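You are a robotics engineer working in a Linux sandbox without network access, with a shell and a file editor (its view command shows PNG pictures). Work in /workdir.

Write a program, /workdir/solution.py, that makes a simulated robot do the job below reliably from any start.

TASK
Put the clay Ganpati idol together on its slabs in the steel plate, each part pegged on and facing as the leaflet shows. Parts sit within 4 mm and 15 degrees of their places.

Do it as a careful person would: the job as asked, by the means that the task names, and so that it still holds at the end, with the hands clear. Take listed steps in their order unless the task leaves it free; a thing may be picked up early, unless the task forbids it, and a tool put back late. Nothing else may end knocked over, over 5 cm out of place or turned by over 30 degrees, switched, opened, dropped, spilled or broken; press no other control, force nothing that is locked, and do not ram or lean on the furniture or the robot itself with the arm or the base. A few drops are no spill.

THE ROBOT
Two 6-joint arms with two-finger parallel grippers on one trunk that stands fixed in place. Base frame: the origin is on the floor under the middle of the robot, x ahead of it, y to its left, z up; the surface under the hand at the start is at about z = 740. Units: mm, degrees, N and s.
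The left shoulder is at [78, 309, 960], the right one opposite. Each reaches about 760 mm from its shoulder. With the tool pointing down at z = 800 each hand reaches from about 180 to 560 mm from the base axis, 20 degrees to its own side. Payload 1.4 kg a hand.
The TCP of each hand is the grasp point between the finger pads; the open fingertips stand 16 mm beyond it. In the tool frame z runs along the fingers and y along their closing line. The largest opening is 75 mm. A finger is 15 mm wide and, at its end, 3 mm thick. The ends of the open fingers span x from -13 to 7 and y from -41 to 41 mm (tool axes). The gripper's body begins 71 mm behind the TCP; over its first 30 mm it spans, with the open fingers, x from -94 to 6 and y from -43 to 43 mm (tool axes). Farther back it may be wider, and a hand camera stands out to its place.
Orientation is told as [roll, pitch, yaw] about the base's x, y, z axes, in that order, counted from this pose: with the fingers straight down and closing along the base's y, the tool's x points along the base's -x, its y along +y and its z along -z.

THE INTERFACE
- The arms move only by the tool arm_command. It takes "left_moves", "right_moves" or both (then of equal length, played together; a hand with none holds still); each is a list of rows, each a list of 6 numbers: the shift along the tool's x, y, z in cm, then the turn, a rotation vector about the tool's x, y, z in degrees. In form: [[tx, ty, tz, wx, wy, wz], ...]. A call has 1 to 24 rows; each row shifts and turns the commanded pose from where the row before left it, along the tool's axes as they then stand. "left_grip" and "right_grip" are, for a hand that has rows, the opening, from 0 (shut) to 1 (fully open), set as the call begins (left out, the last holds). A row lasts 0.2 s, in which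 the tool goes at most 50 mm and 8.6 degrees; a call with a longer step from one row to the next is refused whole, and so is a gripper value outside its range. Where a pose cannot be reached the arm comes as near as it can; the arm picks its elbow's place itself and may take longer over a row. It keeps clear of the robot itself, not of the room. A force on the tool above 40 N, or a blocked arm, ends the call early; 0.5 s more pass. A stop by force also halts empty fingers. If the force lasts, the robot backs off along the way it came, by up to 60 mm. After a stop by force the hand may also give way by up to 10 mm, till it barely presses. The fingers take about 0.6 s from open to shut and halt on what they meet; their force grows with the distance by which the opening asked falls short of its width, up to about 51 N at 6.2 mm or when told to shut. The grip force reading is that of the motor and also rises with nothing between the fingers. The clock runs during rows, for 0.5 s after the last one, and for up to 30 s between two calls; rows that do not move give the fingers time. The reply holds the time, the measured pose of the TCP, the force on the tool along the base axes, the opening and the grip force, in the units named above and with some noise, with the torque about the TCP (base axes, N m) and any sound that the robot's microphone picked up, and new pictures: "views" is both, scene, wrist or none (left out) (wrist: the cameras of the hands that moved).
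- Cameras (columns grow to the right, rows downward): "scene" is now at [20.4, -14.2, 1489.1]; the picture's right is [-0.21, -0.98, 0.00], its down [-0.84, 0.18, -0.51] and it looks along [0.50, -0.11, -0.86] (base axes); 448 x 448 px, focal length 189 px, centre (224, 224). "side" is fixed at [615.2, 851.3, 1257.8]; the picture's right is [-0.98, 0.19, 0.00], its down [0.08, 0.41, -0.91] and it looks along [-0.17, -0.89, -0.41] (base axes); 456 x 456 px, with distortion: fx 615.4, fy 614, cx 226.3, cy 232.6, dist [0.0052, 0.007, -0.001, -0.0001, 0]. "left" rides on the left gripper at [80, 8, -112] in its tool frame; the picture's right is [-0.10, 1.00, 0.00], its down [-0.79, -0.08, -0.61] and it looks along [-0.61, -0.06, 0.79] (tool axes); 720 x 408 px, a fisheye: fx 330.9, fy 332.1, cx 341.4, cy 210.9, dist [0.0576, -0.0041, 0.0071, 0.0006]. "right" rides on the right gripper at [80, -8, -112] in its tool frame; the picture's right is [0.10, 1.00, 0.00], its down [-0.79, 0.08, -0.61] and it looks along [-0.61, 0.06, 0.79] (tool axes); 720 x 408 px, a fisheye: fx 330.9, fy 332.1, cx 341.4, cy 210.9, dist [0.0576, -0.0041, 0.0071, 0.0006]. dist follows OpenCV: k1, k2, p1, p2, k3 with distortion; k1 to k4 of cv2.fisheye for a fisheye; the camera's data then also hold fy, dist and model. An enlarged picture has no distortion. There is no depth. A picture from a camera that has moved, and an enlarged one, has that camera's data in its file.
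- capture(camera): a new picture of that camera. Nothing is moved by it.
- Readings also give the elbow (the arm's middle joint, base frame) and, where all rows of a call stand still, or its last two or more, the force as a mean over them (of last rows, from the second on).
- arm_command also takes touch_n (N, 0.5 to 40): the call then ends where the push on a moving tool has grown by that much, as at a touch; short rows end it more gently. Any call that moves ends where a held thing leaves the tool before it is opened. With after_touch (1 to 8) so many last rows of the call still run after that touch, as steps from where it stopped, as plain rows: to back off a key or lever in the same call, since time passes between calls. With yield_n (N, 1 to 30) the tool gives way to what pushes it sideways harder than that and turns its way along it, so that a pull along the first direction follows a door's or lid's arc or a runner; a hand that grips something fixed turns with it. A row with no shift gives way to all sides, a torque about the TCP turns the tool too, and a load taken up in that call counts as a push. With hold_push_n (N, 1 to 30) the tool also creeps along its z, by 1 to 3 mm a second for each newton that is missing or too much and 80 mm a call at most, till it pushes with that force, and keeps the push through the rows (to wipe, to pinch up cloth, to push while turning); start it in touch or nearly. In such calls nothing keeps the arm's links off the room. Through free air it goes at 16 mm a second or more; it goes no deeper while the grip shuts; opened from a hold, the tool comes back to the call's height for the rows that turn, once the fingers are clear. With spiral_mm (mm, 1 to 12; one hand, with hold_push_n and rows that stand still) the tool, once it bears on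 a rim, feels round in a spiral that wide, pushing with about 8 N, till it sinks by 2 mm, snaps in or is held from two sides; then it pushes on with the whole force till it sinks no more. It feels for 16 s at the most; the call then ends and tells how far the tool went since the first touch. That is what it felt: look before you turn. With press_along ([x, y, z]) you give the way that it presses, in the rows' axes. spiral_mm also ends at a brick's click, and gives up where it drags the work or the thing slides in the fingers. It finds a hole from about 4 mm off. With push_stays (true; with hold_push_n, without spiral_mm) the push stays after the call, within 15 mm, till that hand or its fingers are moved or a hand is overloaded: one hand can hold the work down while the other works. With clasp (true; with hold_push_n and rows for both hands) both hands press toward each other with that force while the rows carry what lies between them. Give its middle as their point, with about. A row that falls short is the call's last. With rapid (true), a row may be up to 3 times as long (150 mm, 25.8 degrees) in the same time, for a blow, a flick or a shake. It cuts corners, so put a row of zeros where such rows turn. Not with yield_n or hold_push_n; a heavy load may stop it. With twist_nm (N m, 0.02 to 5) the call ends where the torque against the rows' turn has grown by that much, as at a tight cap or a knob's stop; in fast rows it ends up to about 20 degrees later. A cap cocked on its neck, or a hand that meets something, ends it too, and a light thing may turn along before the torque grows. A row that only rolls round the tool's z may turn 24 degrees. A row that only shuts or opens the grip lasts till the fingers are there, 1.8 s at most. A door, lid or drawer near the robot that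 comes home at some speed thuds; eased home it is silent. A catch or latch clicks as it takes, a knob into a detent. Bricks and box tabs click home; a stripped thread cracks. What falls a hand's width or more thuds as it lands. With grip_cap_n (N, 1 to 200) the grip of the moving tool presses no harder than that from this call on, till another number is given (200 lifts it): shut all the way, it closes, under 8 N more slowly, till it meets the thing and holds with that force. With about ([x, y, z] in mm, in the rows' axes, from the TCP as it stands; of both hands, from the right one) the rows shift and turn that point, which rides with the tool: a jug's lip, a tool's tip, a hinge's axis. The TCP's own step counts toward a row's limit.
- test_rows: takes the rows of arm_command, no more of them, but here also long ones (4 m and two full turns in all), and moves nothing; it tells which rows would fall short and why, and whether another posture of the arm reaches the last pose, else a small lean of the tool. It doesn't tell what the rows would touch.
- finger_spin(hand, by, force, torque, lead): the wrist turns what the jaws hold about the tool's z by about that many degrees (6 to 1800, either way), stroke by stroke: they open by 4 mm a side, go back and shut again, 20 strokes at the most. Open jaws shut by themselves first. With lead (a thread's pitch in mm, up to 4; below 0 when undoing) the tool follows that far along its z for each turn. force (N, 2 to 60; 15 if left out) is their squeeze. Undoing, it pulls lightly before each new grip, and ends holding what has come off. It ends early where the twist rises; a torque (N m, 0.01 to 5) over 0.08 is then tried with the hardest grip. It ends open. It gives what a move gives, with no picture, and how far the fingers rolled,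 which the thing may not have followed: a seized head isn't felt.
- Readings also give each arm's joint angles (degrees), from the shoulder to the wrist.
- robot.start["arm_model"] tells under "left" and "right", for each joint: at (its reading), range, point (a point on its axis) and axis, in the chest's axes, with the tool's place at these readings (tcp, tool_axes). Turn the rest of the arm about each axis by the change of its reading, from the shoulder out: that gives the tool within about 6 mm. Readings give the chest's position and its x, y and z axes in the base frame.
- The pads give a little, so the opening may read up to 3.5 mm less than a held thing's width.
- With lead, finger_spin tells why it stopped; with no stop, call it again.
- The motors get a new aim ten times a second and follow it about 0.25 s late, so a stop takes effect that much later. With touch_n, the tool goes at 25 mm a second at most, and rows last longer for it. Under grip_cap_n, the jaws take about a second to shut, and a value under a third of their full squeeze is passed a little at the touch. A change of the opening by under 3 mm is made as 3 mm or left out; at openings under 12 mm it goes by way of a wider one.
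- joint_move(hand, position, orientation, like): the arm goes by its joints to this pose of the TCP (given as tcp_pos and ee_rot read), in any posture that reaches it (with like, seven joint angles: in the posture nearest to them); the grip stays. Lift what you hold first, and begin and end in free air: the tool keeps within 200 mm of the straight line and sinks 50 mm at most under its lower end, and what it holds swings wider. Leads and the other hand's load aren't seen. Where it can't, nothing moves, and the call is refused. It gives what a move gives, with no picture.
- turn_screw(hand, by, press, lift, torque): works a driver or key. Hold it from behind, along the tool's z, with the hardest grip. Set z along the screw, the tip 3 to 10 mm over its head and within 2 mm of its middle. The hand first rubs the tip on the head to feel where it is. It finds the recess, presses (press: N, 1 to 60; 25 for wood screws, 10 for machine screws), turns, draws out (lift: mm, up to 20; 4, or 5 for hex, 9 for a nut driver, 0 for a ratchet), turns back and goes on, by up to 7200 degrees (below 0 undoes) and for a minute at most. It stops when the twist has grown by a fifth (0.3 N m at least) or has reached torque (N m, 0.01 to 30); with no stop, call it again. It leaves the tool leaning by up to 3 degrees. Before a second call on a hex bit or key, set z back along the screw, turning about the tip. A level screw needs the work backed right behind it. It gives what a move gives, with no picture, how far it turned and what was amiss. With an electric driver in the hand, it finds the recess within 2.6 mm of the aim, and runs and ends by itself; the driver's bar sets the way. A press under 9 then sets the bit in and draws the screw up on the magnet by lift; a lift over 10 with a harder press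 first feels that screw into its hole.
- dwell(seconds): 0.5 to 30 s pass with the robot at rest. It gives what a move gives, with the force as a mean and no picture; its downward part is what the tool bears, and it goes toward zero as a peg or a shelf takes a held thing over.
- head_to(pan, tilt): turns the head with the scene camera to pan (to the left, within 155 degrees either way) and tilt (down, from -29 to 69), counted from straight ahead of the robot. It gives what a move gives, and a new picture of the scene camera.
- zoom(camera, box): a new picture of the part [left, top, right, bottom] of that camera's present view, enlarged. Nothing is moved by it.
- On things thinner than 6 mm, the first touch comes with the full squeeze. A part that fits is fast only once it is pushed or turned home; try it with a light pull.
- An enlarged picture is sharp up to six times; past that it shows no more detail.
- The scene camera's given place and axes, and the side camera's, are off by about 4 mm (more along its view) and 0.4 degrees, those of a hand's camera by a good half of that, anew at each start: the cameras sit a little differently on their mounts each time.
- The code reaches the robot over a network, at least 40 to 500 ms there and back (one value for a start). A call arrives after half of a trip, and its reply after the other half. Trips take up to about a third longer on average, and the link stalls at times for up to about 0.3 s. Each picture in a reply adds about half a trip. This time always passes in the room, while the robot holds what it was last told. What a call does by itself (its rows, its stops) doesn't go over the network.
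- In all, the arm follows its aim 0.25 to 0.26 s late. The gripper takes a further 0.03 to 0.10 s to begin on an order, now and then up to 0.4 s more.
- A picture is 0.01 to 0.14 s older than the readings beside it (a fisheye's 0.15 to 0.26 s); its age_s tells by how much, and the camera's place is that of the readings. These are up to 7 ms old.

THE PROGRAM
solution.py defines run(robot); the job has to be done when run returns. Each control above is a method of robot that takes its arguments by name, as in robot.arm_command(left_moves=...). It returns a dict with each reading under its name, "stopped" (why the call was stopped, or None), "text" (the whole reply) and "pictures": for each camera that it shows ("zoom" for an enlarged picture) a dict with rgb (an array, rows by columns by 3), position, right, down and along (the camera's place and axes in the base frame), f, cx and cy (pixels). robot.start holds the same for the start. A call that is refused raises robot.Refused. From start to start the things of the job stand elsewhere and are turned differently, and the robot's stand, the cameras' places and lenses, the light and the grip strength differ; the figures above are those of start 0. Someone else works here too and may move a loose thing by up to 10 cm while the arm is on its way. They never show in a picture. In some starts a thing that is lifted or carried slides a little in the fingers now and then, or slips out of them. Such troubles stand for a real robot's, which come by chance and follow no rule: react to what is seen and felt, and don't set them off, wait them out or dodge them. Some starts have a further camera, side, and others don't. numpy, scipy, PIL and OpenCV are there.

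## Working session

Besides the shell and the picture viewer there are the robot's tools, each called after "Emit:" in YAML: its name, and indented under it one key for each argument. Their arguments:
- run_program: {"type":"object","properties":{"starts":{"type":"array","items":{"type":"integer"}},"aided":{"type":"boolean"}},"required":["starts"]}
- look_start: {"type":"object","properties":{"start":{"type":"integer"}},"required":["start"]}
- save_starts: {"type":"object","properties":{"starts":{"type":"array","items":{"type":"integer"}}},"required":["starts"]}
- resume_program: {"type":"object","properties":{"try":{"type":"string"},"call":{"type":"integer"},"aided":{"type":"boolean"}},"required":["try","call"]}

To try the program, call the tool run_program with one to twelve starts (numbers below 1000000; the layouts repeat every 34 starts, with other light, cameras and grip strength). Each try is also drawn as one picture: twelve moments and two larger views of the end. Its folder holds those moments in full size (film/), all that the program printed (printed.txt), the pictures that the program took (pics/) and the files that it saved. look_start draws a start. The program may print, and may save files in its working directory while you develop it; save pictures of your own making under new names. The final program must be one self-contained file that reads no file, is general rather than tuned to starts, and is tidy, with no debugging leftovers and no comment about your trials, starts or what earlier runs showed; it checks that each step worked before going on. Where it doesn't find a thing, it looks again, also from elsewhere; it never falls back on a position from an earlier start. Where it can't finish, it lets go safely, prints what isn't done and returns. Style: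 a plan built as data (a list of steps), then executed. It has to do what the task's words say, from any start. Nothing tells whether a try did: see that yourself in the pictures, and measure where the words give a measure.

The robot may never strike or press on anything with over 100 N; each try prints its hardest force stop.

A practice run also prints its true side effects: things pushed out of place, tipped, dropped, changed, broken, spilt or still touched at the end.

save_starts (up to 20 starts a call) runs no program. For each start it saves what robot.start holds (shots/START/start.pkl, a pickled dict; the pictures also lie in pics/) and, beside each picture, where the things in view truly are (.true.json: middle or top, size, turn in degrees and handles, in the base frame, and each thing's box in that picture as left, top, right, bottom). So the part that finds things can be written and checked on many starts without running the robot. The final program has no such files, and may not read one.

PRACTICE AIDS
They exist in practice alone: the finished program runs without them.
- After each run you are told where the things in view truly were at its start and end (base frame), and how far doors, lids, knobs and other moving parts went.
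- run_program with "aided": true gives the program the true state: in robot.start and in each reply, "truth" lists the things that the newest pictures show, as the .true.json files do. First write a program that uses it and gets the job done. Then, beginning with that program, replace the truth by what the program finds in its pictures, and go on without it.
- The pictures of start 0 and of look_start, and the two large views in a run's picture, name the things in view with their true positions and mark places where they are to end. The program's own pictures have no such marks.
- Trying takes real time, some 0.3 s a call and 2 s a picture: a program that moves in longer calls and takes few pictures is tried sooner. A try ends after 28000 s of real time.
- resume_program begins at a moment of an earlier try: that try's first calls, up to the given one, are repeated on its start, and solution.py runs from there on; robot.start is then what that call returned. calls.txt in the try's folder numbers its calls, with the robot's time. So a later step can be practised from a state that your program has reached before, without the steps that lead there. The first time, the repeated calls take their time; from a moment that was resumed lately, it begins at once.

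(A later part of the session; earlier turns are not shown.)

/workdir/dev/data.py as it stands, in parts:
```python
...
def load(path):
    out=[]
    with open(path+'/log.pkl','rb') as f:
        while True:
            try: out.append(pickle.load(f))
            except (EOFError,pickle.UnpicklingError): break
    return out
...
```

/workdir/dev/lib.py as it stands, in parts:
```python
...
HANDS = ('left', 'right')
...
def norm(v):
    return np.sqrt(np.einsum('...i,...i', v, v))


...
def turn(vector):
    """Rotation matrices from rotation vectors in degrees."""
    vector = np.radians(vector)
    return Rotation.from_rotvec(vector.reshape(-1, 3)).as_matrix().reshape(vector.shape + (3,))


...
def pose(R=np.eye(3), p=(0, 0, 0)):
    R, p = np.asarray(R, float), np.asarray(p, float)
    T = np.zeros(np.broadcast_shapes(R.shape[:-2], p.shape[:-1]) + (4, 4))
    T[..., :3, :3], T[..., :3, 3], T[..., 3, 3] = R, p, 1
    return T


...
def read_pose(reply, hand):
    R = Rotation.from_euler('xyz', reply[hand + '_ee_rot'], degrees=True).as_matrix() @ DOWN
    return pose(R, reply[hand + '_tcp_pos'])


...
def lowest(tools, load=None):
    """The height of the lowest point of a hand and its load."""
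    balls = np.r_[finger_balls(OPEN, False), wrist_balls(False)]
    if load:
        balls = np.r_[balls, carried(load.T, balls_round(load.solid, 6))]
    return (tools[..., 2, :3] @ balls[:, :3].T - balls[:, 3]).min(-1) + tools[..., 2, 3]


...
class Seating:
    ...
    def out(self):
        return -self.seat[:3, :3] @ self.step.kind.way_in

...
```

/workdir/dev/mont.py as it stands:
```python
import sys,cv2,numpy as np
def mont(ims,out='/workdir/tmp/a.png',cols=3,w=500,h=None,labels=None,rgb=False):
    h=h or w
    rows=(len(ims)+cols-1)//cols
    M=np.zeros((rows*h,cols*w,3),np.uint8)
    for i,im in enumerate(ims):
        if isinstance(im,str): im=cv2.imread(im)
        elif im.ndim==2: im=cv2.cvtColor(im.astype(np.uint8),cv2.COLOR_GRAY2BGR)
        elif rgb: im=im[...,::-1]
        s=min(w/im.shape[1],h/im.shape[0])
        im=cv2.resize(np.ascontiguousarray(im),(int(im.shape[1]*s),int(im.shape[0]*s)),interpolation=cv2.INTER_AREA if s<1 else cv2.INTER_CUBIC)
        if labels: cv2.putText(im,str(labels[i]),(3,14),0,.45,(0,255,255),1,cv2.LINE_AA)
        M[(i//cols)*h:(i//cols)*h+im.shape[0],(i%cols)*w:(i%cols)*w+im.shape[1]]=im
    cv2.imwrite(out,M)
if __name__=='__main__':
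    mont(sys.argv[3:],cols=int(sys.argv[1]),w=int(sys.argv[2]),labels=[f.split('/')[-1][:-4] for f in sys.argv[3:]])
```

View /workdir/tmp/a.png

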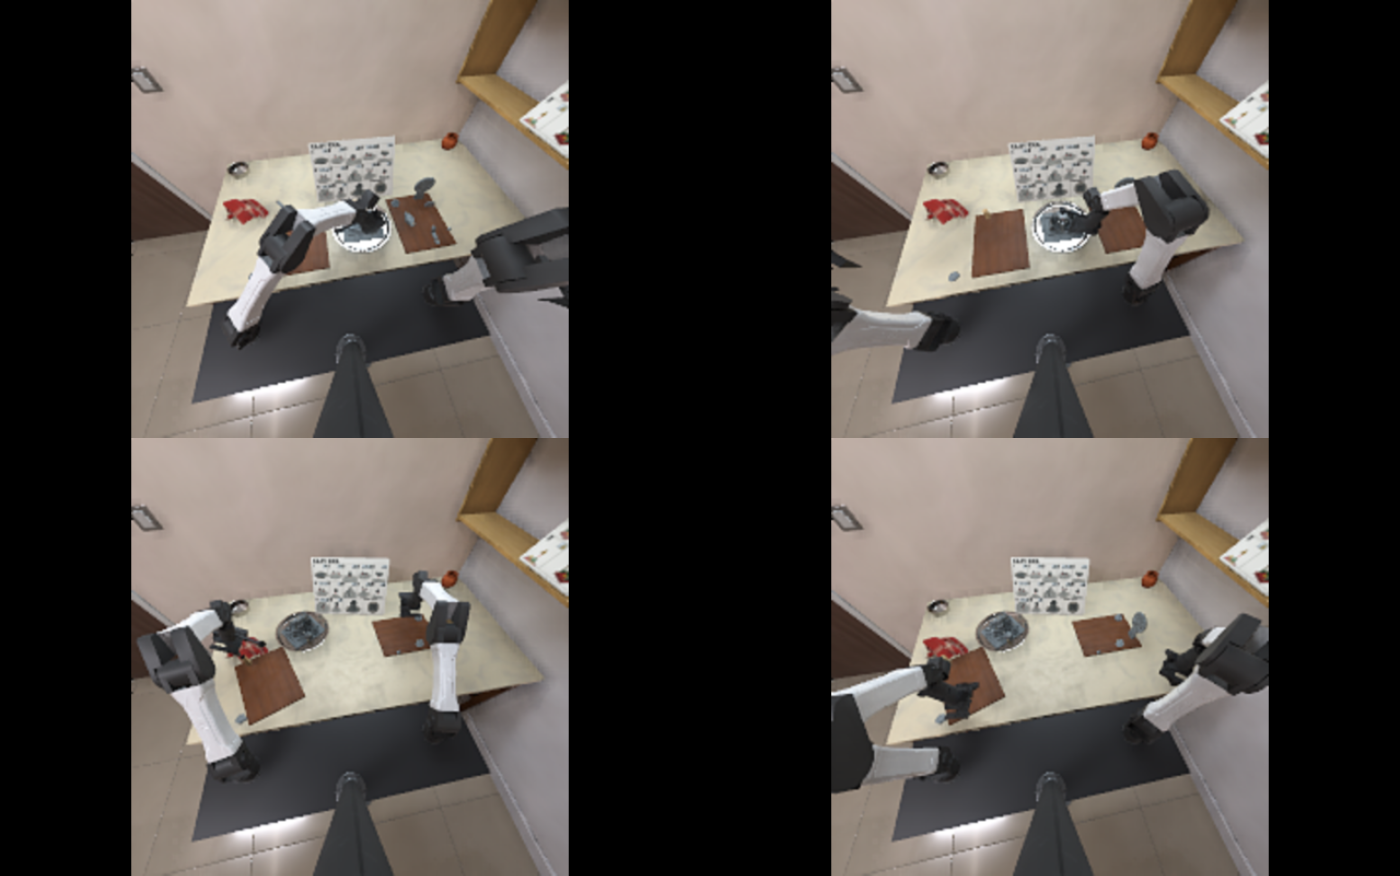

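```bash
cd /workdir && ls runs/017_start9/pics | wc -l; ls runs/017_start9/pics | sed -n '1,6p;200,204p'; tail -30 runs/017_start9/printed.txt | cut -c1-200 | tail -5; cat > tmp/low2.py <<'E'
import sys; sys.path.insert(0,'/workdir/dev')
from data import *
L=load('/workdir/runs/'+sys.argv[1]); a,b=int(sys.argv[2]),int(sys.argv[3])
prev=None; out=[]
for e in L:
    if 'left_tcp_pos' not in e: continue
    if e['_name']=='arm_command' and a<=e['_n']<=b:
        for h in HANDS:
            if h+'_moves' in e['_args']:
                T=read_pose(prev,h); lo=1e9
                for r in e['_args'][h+'_moves']:
                    T=T@pose(turn(np.array(r[3:])),10*np.array(r[:3])); lo=min(lo,lowest(T[None])[0])
                out.append((lo,e['_n'],e['t'],h,norm((T-read_pose(e,h))[:3,3])))
    prev=e
print(len(out)); 
for o in sorted(out)[:6]: print(o)
print(max(o[4] for o in out))
E
python tmp/low2.py 017_start9 1916 2540
```

```text
4010
000_left.json
000_left.png
000_right.json
000_right.png
000_scene.json
000_scene.png
1036_zoom.png
10376_zoom.json
10376_zoom.png
10380_zoom.json
10380_zoom.png
trunk: it is nowhere to be seen
trunk: it is nowhere to be seen
trunk: it is nowhere to be seen
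trunk: it is nowhere to be seen
the trunk could not be seated
321
(np.float64(809.1603907328162), 2438, 3554.8, 'right', np.float64(6.698126460122393))
(np.float64(811.0226800202179), 2064, 3023.5, 'right', np.float64(3.7445204610679825))
(np.float64(811.5000661504228), 2281, 3338.9, 'right', np.float64(5.300121757907606))
(np.float64(811.626605794952), 2444, 3561.7, 'right', np.float64(4.464330912251486))
(np.float64(812.0820873999352), 2251, 3302.3, 'right', np.float64(2.382921920827166))
(np.float64(812.7202787088195), 2223, 3264.5, 'right', np.float64(4.367325438754309))
81.11505975821304
```

```bash
cd /workdir && ls runs/017_start9/pics | grep scene.png | sort -n | tr '\n' ' '; echo; ls runs/017_start0/pics | grep scene.png | sort -n | tr '\n' ' '; echo; ls runs/017_start9/pics | grep png | sort -n | awk -F_ '$1>1900 && $1<2560' | tr '\n' ' ' | cut -c1-1500
```

```text
000_scene.png 011_scene.png 1777_scene.png 2007_scene.png 2618_scene.png 3260_scene.png 3893_scene.png 4483_scene.png 5081_scene.png 5691_scene.png 6311_scene.png 6907_scene.png 7498_scene.png 8098_scene.png 8713_scene.png 9319_scene.png 9918_scene.png 
000_scene.png 011_scene.png 977_scene.png 1652_scene.png 2232_scene.png 2822_scene.png 2872_scene.png 2913_scene.png 2978_scene.png 3051_scene.png 3101_scene.png 3149_scene.png 3205_scene.png 3805_scene.png 4416_scene.png 5052_scene.png 
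1906_zoom.png 1907_zoom.png 1921_zoom.png 1922_zoom.png 1932_zoom.png 1933_zoom.png 1949_zoom.png 1950_zoom.png 1960_zoom.png 1961_zoom.png 1968_zoom.png 1974_zoom.png 1985_zoom.png 1989_zoom.png 1996_zoom.png 2002_zoom.png 2007_scene.png 2008_zoom.png 2009_zoom.png 2010_zoom.png 2011_zoom.png 2012_zoom.png 2013_zoom.png 2014_zoom.png 2015_zoom.png 2016_zoom.png 2017_zoom.png 2018_zoom.png 2019_zoom.png 2020_zoom.png 2024_zoom.png 2032_zoom.png 2037_zoom.png 2041_zoom.png 2046_zoom.png 2052_zoom.png 2057_zoom.png 2061_zoom.png 2067_zoom.png 2071_zoom.png 2076_zoom.png 2082_zoom.png 2086_zoom.png 2090_zoom.png 2095_zoom.png 2099_zoom.png 2104_zoom.png 2110_zoom.png 2115_zoom.png 2124_zoom.png 2128_zoom.png 2134_zoom.png 2140_zoom.png 2144_zoom.png 2149_zoom.png 2153_zoom.png 2157_zoom.png 2162_zoom.png 2167_zoom.png 2174_zoom.png 2178_zoom.png 2182_zoom.png 2186_zoom.png 2194_zoom.png 2198_zoom.png 2204_zoom.png 2208_zoom.png 2213_zoom.png 2219_zoom.png 2228_zoom.png 2233_zoom.png 2237_zoom.png 2241_zoom.png 2247_zoom.png 2251_zoom.png 2255_zoom.png 2261_zoom.png 2267_zoom.png 2271_zoom.png 2277_zoom.png 2285_zoom.png 2289_zoom.png 2294_zoom.png 2300_zoom.png 2307_zoom.png 2313_zoom.png 2317_zoom.png 2324_zoom.png 2328_zoom.png 2334_zoom.png 2338_zoom.png 2346_zoom.png 2353_zoom.png 2359_zoom.png 2365_zoom.png 2372_zoom.png 2376_zoom.png 2380_zoom.png 2386_zoom.png 2395_zoom.png 2403_zoom.png 2408_zoom.png 2412_zoom.png 2420_zoom.png 2428_zoom.png 2433_zoom.png 2439_zoom.png 2
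```

```bash
cd /workdir && python - <<'E'
import cv2,numpy as np,glob,os
ims=[]
for s,ns in ((9,(11,1777,2007,2618,3260,9918)),(0,(11,977,1652,2232,2822,5052))):
    for n in ns:
        im=cv2.imread('runs/017_start%d/pics/%03d_scene.png'%(s,n))[100:320,40:420]; im=cv2.resize(im,None,fx=1.25,fy=1.25); cv2.putText(im,'%d:%d'%(s,n),(4,14),0,.5,(0,255,255)); ims.append(im)
cv2.imwrite('tmp/a.png',np.concatenate([np.concatenate(ims[i:i+3],1) for i in range(0,12,3)]))
E
```

```text
(no output)
```

View /workdir/tmp/a.png

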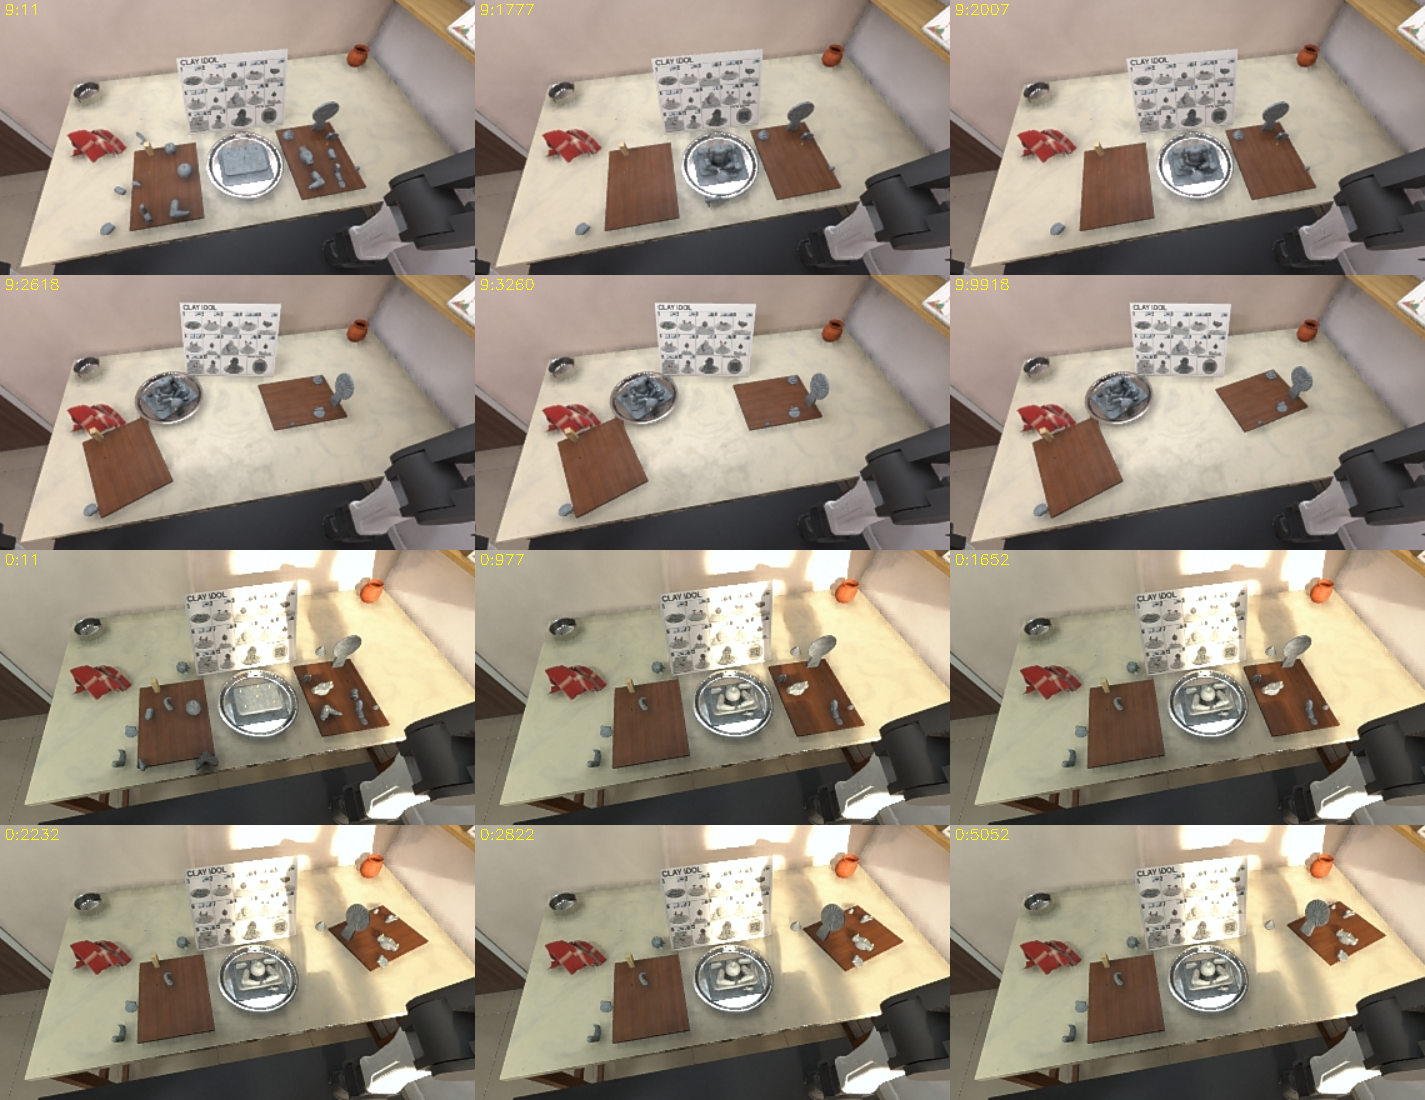

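```bash
cd /workdir && cat > tmp/low3.py <<'E'
import sys; sys.path.insert(0,'/workdir/dev')
from data import *
L=load('/workdir/runs/'+sys.argv[1]); a,b=int(sys.argv[2]),int(sys.argv[3])
from collections import Counter
print(Counter(e['_name'] for e in L if a<=e['_n']<=b))
prev=None
for e in L:
    if 'left_tcp_pos' not in e: continue
    if a<=e['_n']<=b and e['_name']!='test_rows':
        for h in HANDS:
            f=np.array(e[h+'_ft_force']); q=np.array(e[h+'_joint angles']) if h+'_joint angles' in e else None
            el=np.array(e[h+'_elbow'])
            if norm(f)>9 or el[2]<900 or 'text' in e: print(e['_n'],'t%.0f'%e['t'],e['_name'],h,np.array(e[h+'_tcp_pos']),f,el,q,e.get('text','')[:80])
    prev=e
E
python tmp/low3.py 017_start9 2007 2618 | head -40;  python tmp/low3.py 017_start0 1652 2232 | head -30
```

```text
Counter({'arm_command': 312, 'test_rows': 176, 'zoom': 123, 'confirm': 31, 'state': 1, 'head_to': 1, 'plan': 1})
2136 t3137 arm_command right [ 536.3 -296.8  868.6] [-10.    0.3   4.5] [ 292.  -297.  1116.9] [  0.8  53.4   0.   51.2  69.2 100.7  39. ] 
2137 t3138 arm_command right [ 538.  -296.6  867.5] [-7.9  0.3  4.5] [ 292.  -297.  1116.9] [  0.8  53.5   0.   51.2  68.8 100.8  39.5] 
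2143 t3148 arm_command right [ 538.8 -297.5  866.6] [-8.1 -0.1  5.3] [ 293.1 -297.  1117. ] [  0.8  53.6   0.   51.3  68.6 101.   39.5] 
Counter({'arm_command': 298, 'test_rows': 167, 'zoom': 115, 'confirm': 35, 'state': 1, 'head_to': 1, 'plan': 1})
1756 t2684 arm_command right [ 565.3 -583.3  878.4] [-3.8  4.   8.3] [ 267.9 -423.1 1104.2] [-30.6  56.9   0.   46.   52.   72.3 -63.3] 
```

```bash
cd /workdir && python - <<'E'
import cv2,numpy as np,glob,os
fs=sorted((int(os.path.basename(f).split('_')[0]),f) for f in glob.glob('runs/017_start9/pics/*_zoom.png'))
fs=[(n,f) for n,f in fs if 2022<n<2400][:70]
ims=[]
for n,f in fs:
    im=cv2.resize(cv2.imread(f),(150,150),interpolation=cv2.INTER_AREA); cv2.putText(im,str(n),(2,12),0,.45,(0,255,255)); ims.append(im)
cv2.imwrite('tmp/a.png',np.concatenate([np.concatenate(ims[i:i+10],1) for i in range(0,70,10)]))
E
```

```text
(no output)
```

View /workdir/tmp/a.png

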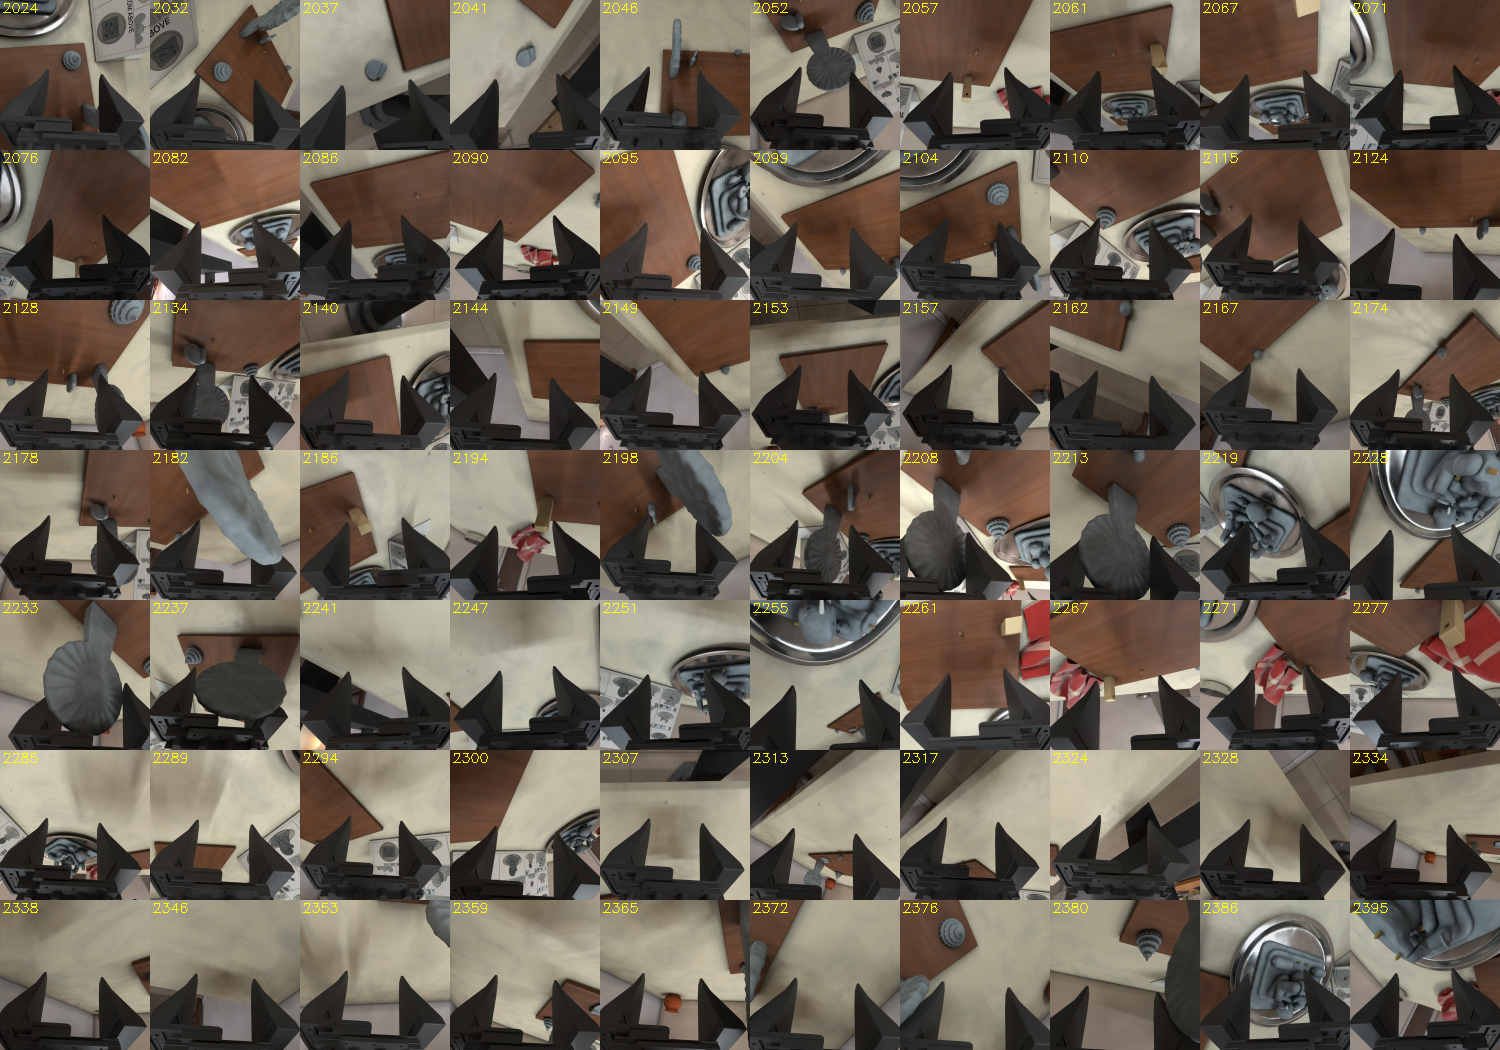

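```bash
cd /workdir && grep -n "seen halo" runs/017_start9/say.txt | head -12; grep -n "seen halo" runs/017_start0/say.txt | head; python - <<'E'
import sys; sys.path.insert(0,'/workdir/dev')
from data import *
for s,mx in ((9,2700),(0,2300)):
  L=load('runs/017_start%d'%s)
  for e in L:
    if e['_name']=='plan' and e['_n']<mx: print(s,e['_n'],[(p[0],round(p[2],2),p[3],p[1][:3,3].round()) for p in e['loose'] if p[0]=='HALO'], len(e['loose']))
E
cat src/49_recognise.py
```

```text
387:1979 t2907 seen halo False 0.88 [ 1.8 -0.  -0.5]
390:2060 t3013 seen halo True 0.05 [172.8  77.8 -30.7]
400:2162 t3178 seen halo False 0.13 [ 11.3 -18.8   1.5]
402:2162 t3178 seen halo False 0.16 [28.6 21.  -3.4]
417:2581 t3742 seen halo False 0.85 [ 1.1  0.3 -0. ]
426:2749 t3963 seen halo True 0.79 [ 0.6  1.7 -0.9]
427:2807 t4047 seen halo True 0.79 [-0.6 -1.9  0.6]
451:3394 t4819 seen halo True 0.69 [-0.1  1.  -1. ]
454:3456 t4907 seen halo True 0.62 [1.1 0.2 0.1]
469:3972 t5590 seen halo True 0.79 [-1.4  0.2  0.6]
471:3999 t5628 seen halo True 0.65 [ 0.5  0.2 -0.9]
473:4030 t5672 seen halo True 0.73 [ 0.1 -1.2  0.7]
172:953 t1512 seen halo False 0.84 [ 1.8 -0.5  1.1]
174:964 t1529 seen halo True 0.84 [-1.4  0.7  0.8]
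184:1001 t1588 seen halo True 0.63 [ 1.  -0.4 -0.5]
191:1094 t1719 seen halo True 0.82 [-0.6 -0.4 -0.1]
224:1640 t2498 seen halo True 0.48 [ 0.2 -1.3 -2.9]
240:1760 t2688 seen halo False 0.46 [-0.7  0.3  1.1]
250:1905 t2912 seen halo False 0.57 [-1.2  4.   3.6]
262:2196 t3346 seen halo False 0.69 [ 2.  -0.4  1.5]
268:2359 t3584 seen halo True 0.85 [-0.   1.1 -0.4]
277:2496 t3785 seen halo True 0.56 [-0.3 -2.  -0.5]
9 22 [('HALO', np.float64(0.87), False, array([ 542., -484.,  831.]))] 16
9 1719 [('HALO', np.float64(0.86), False, array([ 539., -484.,  831.]))] 6
9 1947 [('HALO', np.float64(0.87), False, array([ 539., -484.,  831.]))] 5
9 2553 [('HALO', np.float64(0.9), False, array([ 529., -558.,  831.]))] 5
0 23 [('HALO', np.float64(0.86), False, array([ 592., -559.,  831.]))] 16
0 930 [('HALO', np.float64(0.86), False, array([ 587., -559.,  831.]))] 10
0 1596 [('HALO', np.float64(0.82), np.True_, array([ 587., -560.,  833.]))] 10
0 2171 [('HALO', np.float64(0.89), False, array([ 599., -607.,  832.]))] 9

# ======================================================================== telling the loose parts and how they lie

class Piece(Body):
    """A part at a pose. share is how much of its outline the pictures bore out; sure tells that close ones did."""

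    def __init__(self, kind, T, share=0.0, worth=0.0):
        super().__init__(kind.solid, T)
        self.kind, self.share, self.worth, self.sure = kind, share, worth, False


def set_down(kind, T, boards, way=-Z):
    """The pose moved along a way until the part rests on the table or a board."""
    points, way = apply(T, kind.solid.points[::7]), way / -way[2]
    drop = points[:, 2].min() - TABLE - 6
    for _ in range(2):
        drop = (points[:, 2] - level_at(boards, points + drop * way)).min()
    return shifted(T, drop * way)


def stood_up(R):
    return rot(np.cross(R[:, 2], Z), angle(R[:, 2], Z)) @ R


def unexplained(view, known):
    """The map of clay without what known bodies cover."""
    clay = view.clay.copy()
    for body in known:
        clay[silhouette(body, view, 1.5)] = 0
    return clay


def suggestions(view, region, kinds, boards, whole):
    """Pieces whose outline suits a region of a picture that faces it, or a part of it; the likeliest first."""
    pieces = []
    for kind in kinds:
        level = BOARD - 6 + (-kind.low[2] if kind is HALO else 0.5 * kind.solid.radius)
        scale = view.scale(view.on_level(view.c, level))
        areas = region.sum() / scale ** 2 * np.array((0.7, 1.45) if whole else (0.15, 3))
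        worth, axes, uv = likenesses(kind.solid, view, scale, region, areas)
        tilts = angle(axes[:, :, 2], Z)
        for pool, count in ((tilts < 17, 2), (tilts >= 17, 4)):
            for _ in range(count if kind.alike < ROUND else count // 2):
                if pool.any():
                    k = np.flatnonzero(pool)[worth[pool].argmax()]
                    R, centre = stood_up(axes[k]) if tilts[k] < 17 else axes[k], view.on_level(uv[k], level)
                    T = set_down(kind, pose(R, centre - R @ kind.solid.centre), boards, centre - view.eye)
                    pieces.append(Piece(kind, T, worth=worth[k] * (1.15 if tilts[k] < 17 else 1)))
                    like = angle(axes[:, :, 2], R[:, 2]) < 30
                    pool &= ~(like & ((angle(axes[:, :, 0], R[:, 0]) < 30) | (kind.alike == ROUND)))
    return sorted(pieces, key=lambda piece: -piece.worth)[:14 if whole else 24]


def tested(pieces, views, known):
    """The pieces fitted to pictures from one side or more, the one that explains them best first."""
    gains = [unexplained(view, known) - 2 * (1 - view.clay) * view.rgb.any(2) for view in views]
    results = []
    for piece in pieces:
        upright, alone = piece.T[2, 2] > 0.999, len(views) == 1
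        chain = loosely(piece.T, piece.centre, (1.5, 1.5, 15) if upright else 15, (6, 6, 1.5 if alone else 3))
        shots = [Shot(view, () if alone else loosely(view.T, piece.centre, 0, 0.8), {piece: (piece.solid, chain)}, known)
                 for view in views]
        fit(shots, np.maximum(piece.radius / np.array([9, 13, 20, 40]), [2.5, 2, 1.3, 1]), max(1.2, piece.radius / 28))
        share, length = agreement(shots, piece)
        result = Piece(piece.kind, end_of(chain), share, (share - 1) * length)
        for shot, gain in zip(shots, gains):
            scale = shot.picture.scale(pieces[0].centre)
            result.worth += gain[silhouette(result, shot.view)].sum() / scale ** 2 / 12
            if piece in shot.rims:
                outline = grown(marked(shot.view, shot.traced(piece)[2]), max(1.1, piece.radius / 28) * scale)
                result.worth += norm(shot.view.edges[outline]).sum() / scale / 2
        result.worth -= len(views) * (piece.kind is not TRUNK) * min(angle(result.T[:3, 2], Z) / 3, 14)
        results.append(result)
    return sorted(results, key=lambda piece: -piece.worth)


def recognise(view, wanted, known, boards, possible):
    """Finds loose parts of the wanted kinds in a picture, apart from known bodies, where possible(piece) holds."""
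    wanted, known, found = list(wanted), list(known), []
    for whole, least in ((True, 0.72), (False, 0.6), (False, 0.45)):
        options = []
        for blob in blobs(grown(grown(unexplained(view, known) > 0.5, -2), 2), 60) if wanted else ():
            uv = pixels_of(blob)
            centre = view.on_level((uv.min(0) + uv.max(0)) / 2, BOARD + 10)
            size = norm(uv.max(0) - uv.min(0)) / 2 / view.scale(centre)
            if 7 < size < 240 and possible(centre):
                close = view.facing(centre, size + 25, 1.6)
                region = close.repaint(view, np.uint8(blob)) > 0
                likely = tested(suggestions(close, region, dict.fromkeys(wanted), boards, whole), [close], known)
                options.append([piece for piece in likely if piece.worth > 0.75 * likely[0].worth or not whole])
        while options := [rest for option in options if (rest := [piece for piece in option if piece.kind in wanted])]:
            best = options.pop(int(np.argmax([option[0].share for option in options])))[0]
            if best.share > least and best.worth > 0:
                wanted.remove(best.kind)
                known.append(front_kept(best, X - Z / 4))
                found.append(best)
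    return found


def close_ups(piece, views):
    return [view.facing(piece.centre, 1.15 * piece.radius + 22, np.clip(90 / piece.radius, 1.4, 2.6)) for view in views]


def identify(piece, views, known, boards):
    """The piece as close pictures from several sides show it, whichever way it was thought to lie."""
    centre, views, pieces = piece.centre, close_ups(piece, views), [piece]
    for view in views:
        near = np.zeros(view.clay.shape, np.uint8)
        cv2.circle(near, np.int32(view.c), int((piece.radius + 10) * view.scale(centre)), 1, -1)
        region = (unexplained(view, known) > 0.5) & (near > 0)
        if region.sum() > 100:
            pieces += suggestions(view, region, [piece.kind], boards, False)
    best = tested(pieces, views, known)[0]
    count = 1 if piece.kind.alike > 1 else 2 if best.share > 0.87 else 10
    axes = [R @ rot(Z, 360 * k / count) for R in (best.T[:3, :3], frame(Z, best.T[:3, 0])) for k in range(count)]
    pieces = [Piece(best.kind, pose(R, best.centre - R @ best.solid.centre)) for R in axes]
    return front_kept(tested(pieces, views, known)[0], piece.T[:3, 1])


def front_kept(piece, back):
    """The outlines of the halo and the belly don't tell their fronts; this takes their backs to point a given way."""
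    if piece.kind in (HALO, BELLY):
        turns = piece.T @ pose(rot(Z, np.arange(0, 360, 180 if piece.kind is HALO else 1)))
        piece.T = turns[(turns[:, :3, 1] @ back).argmax()]
    return piece
```

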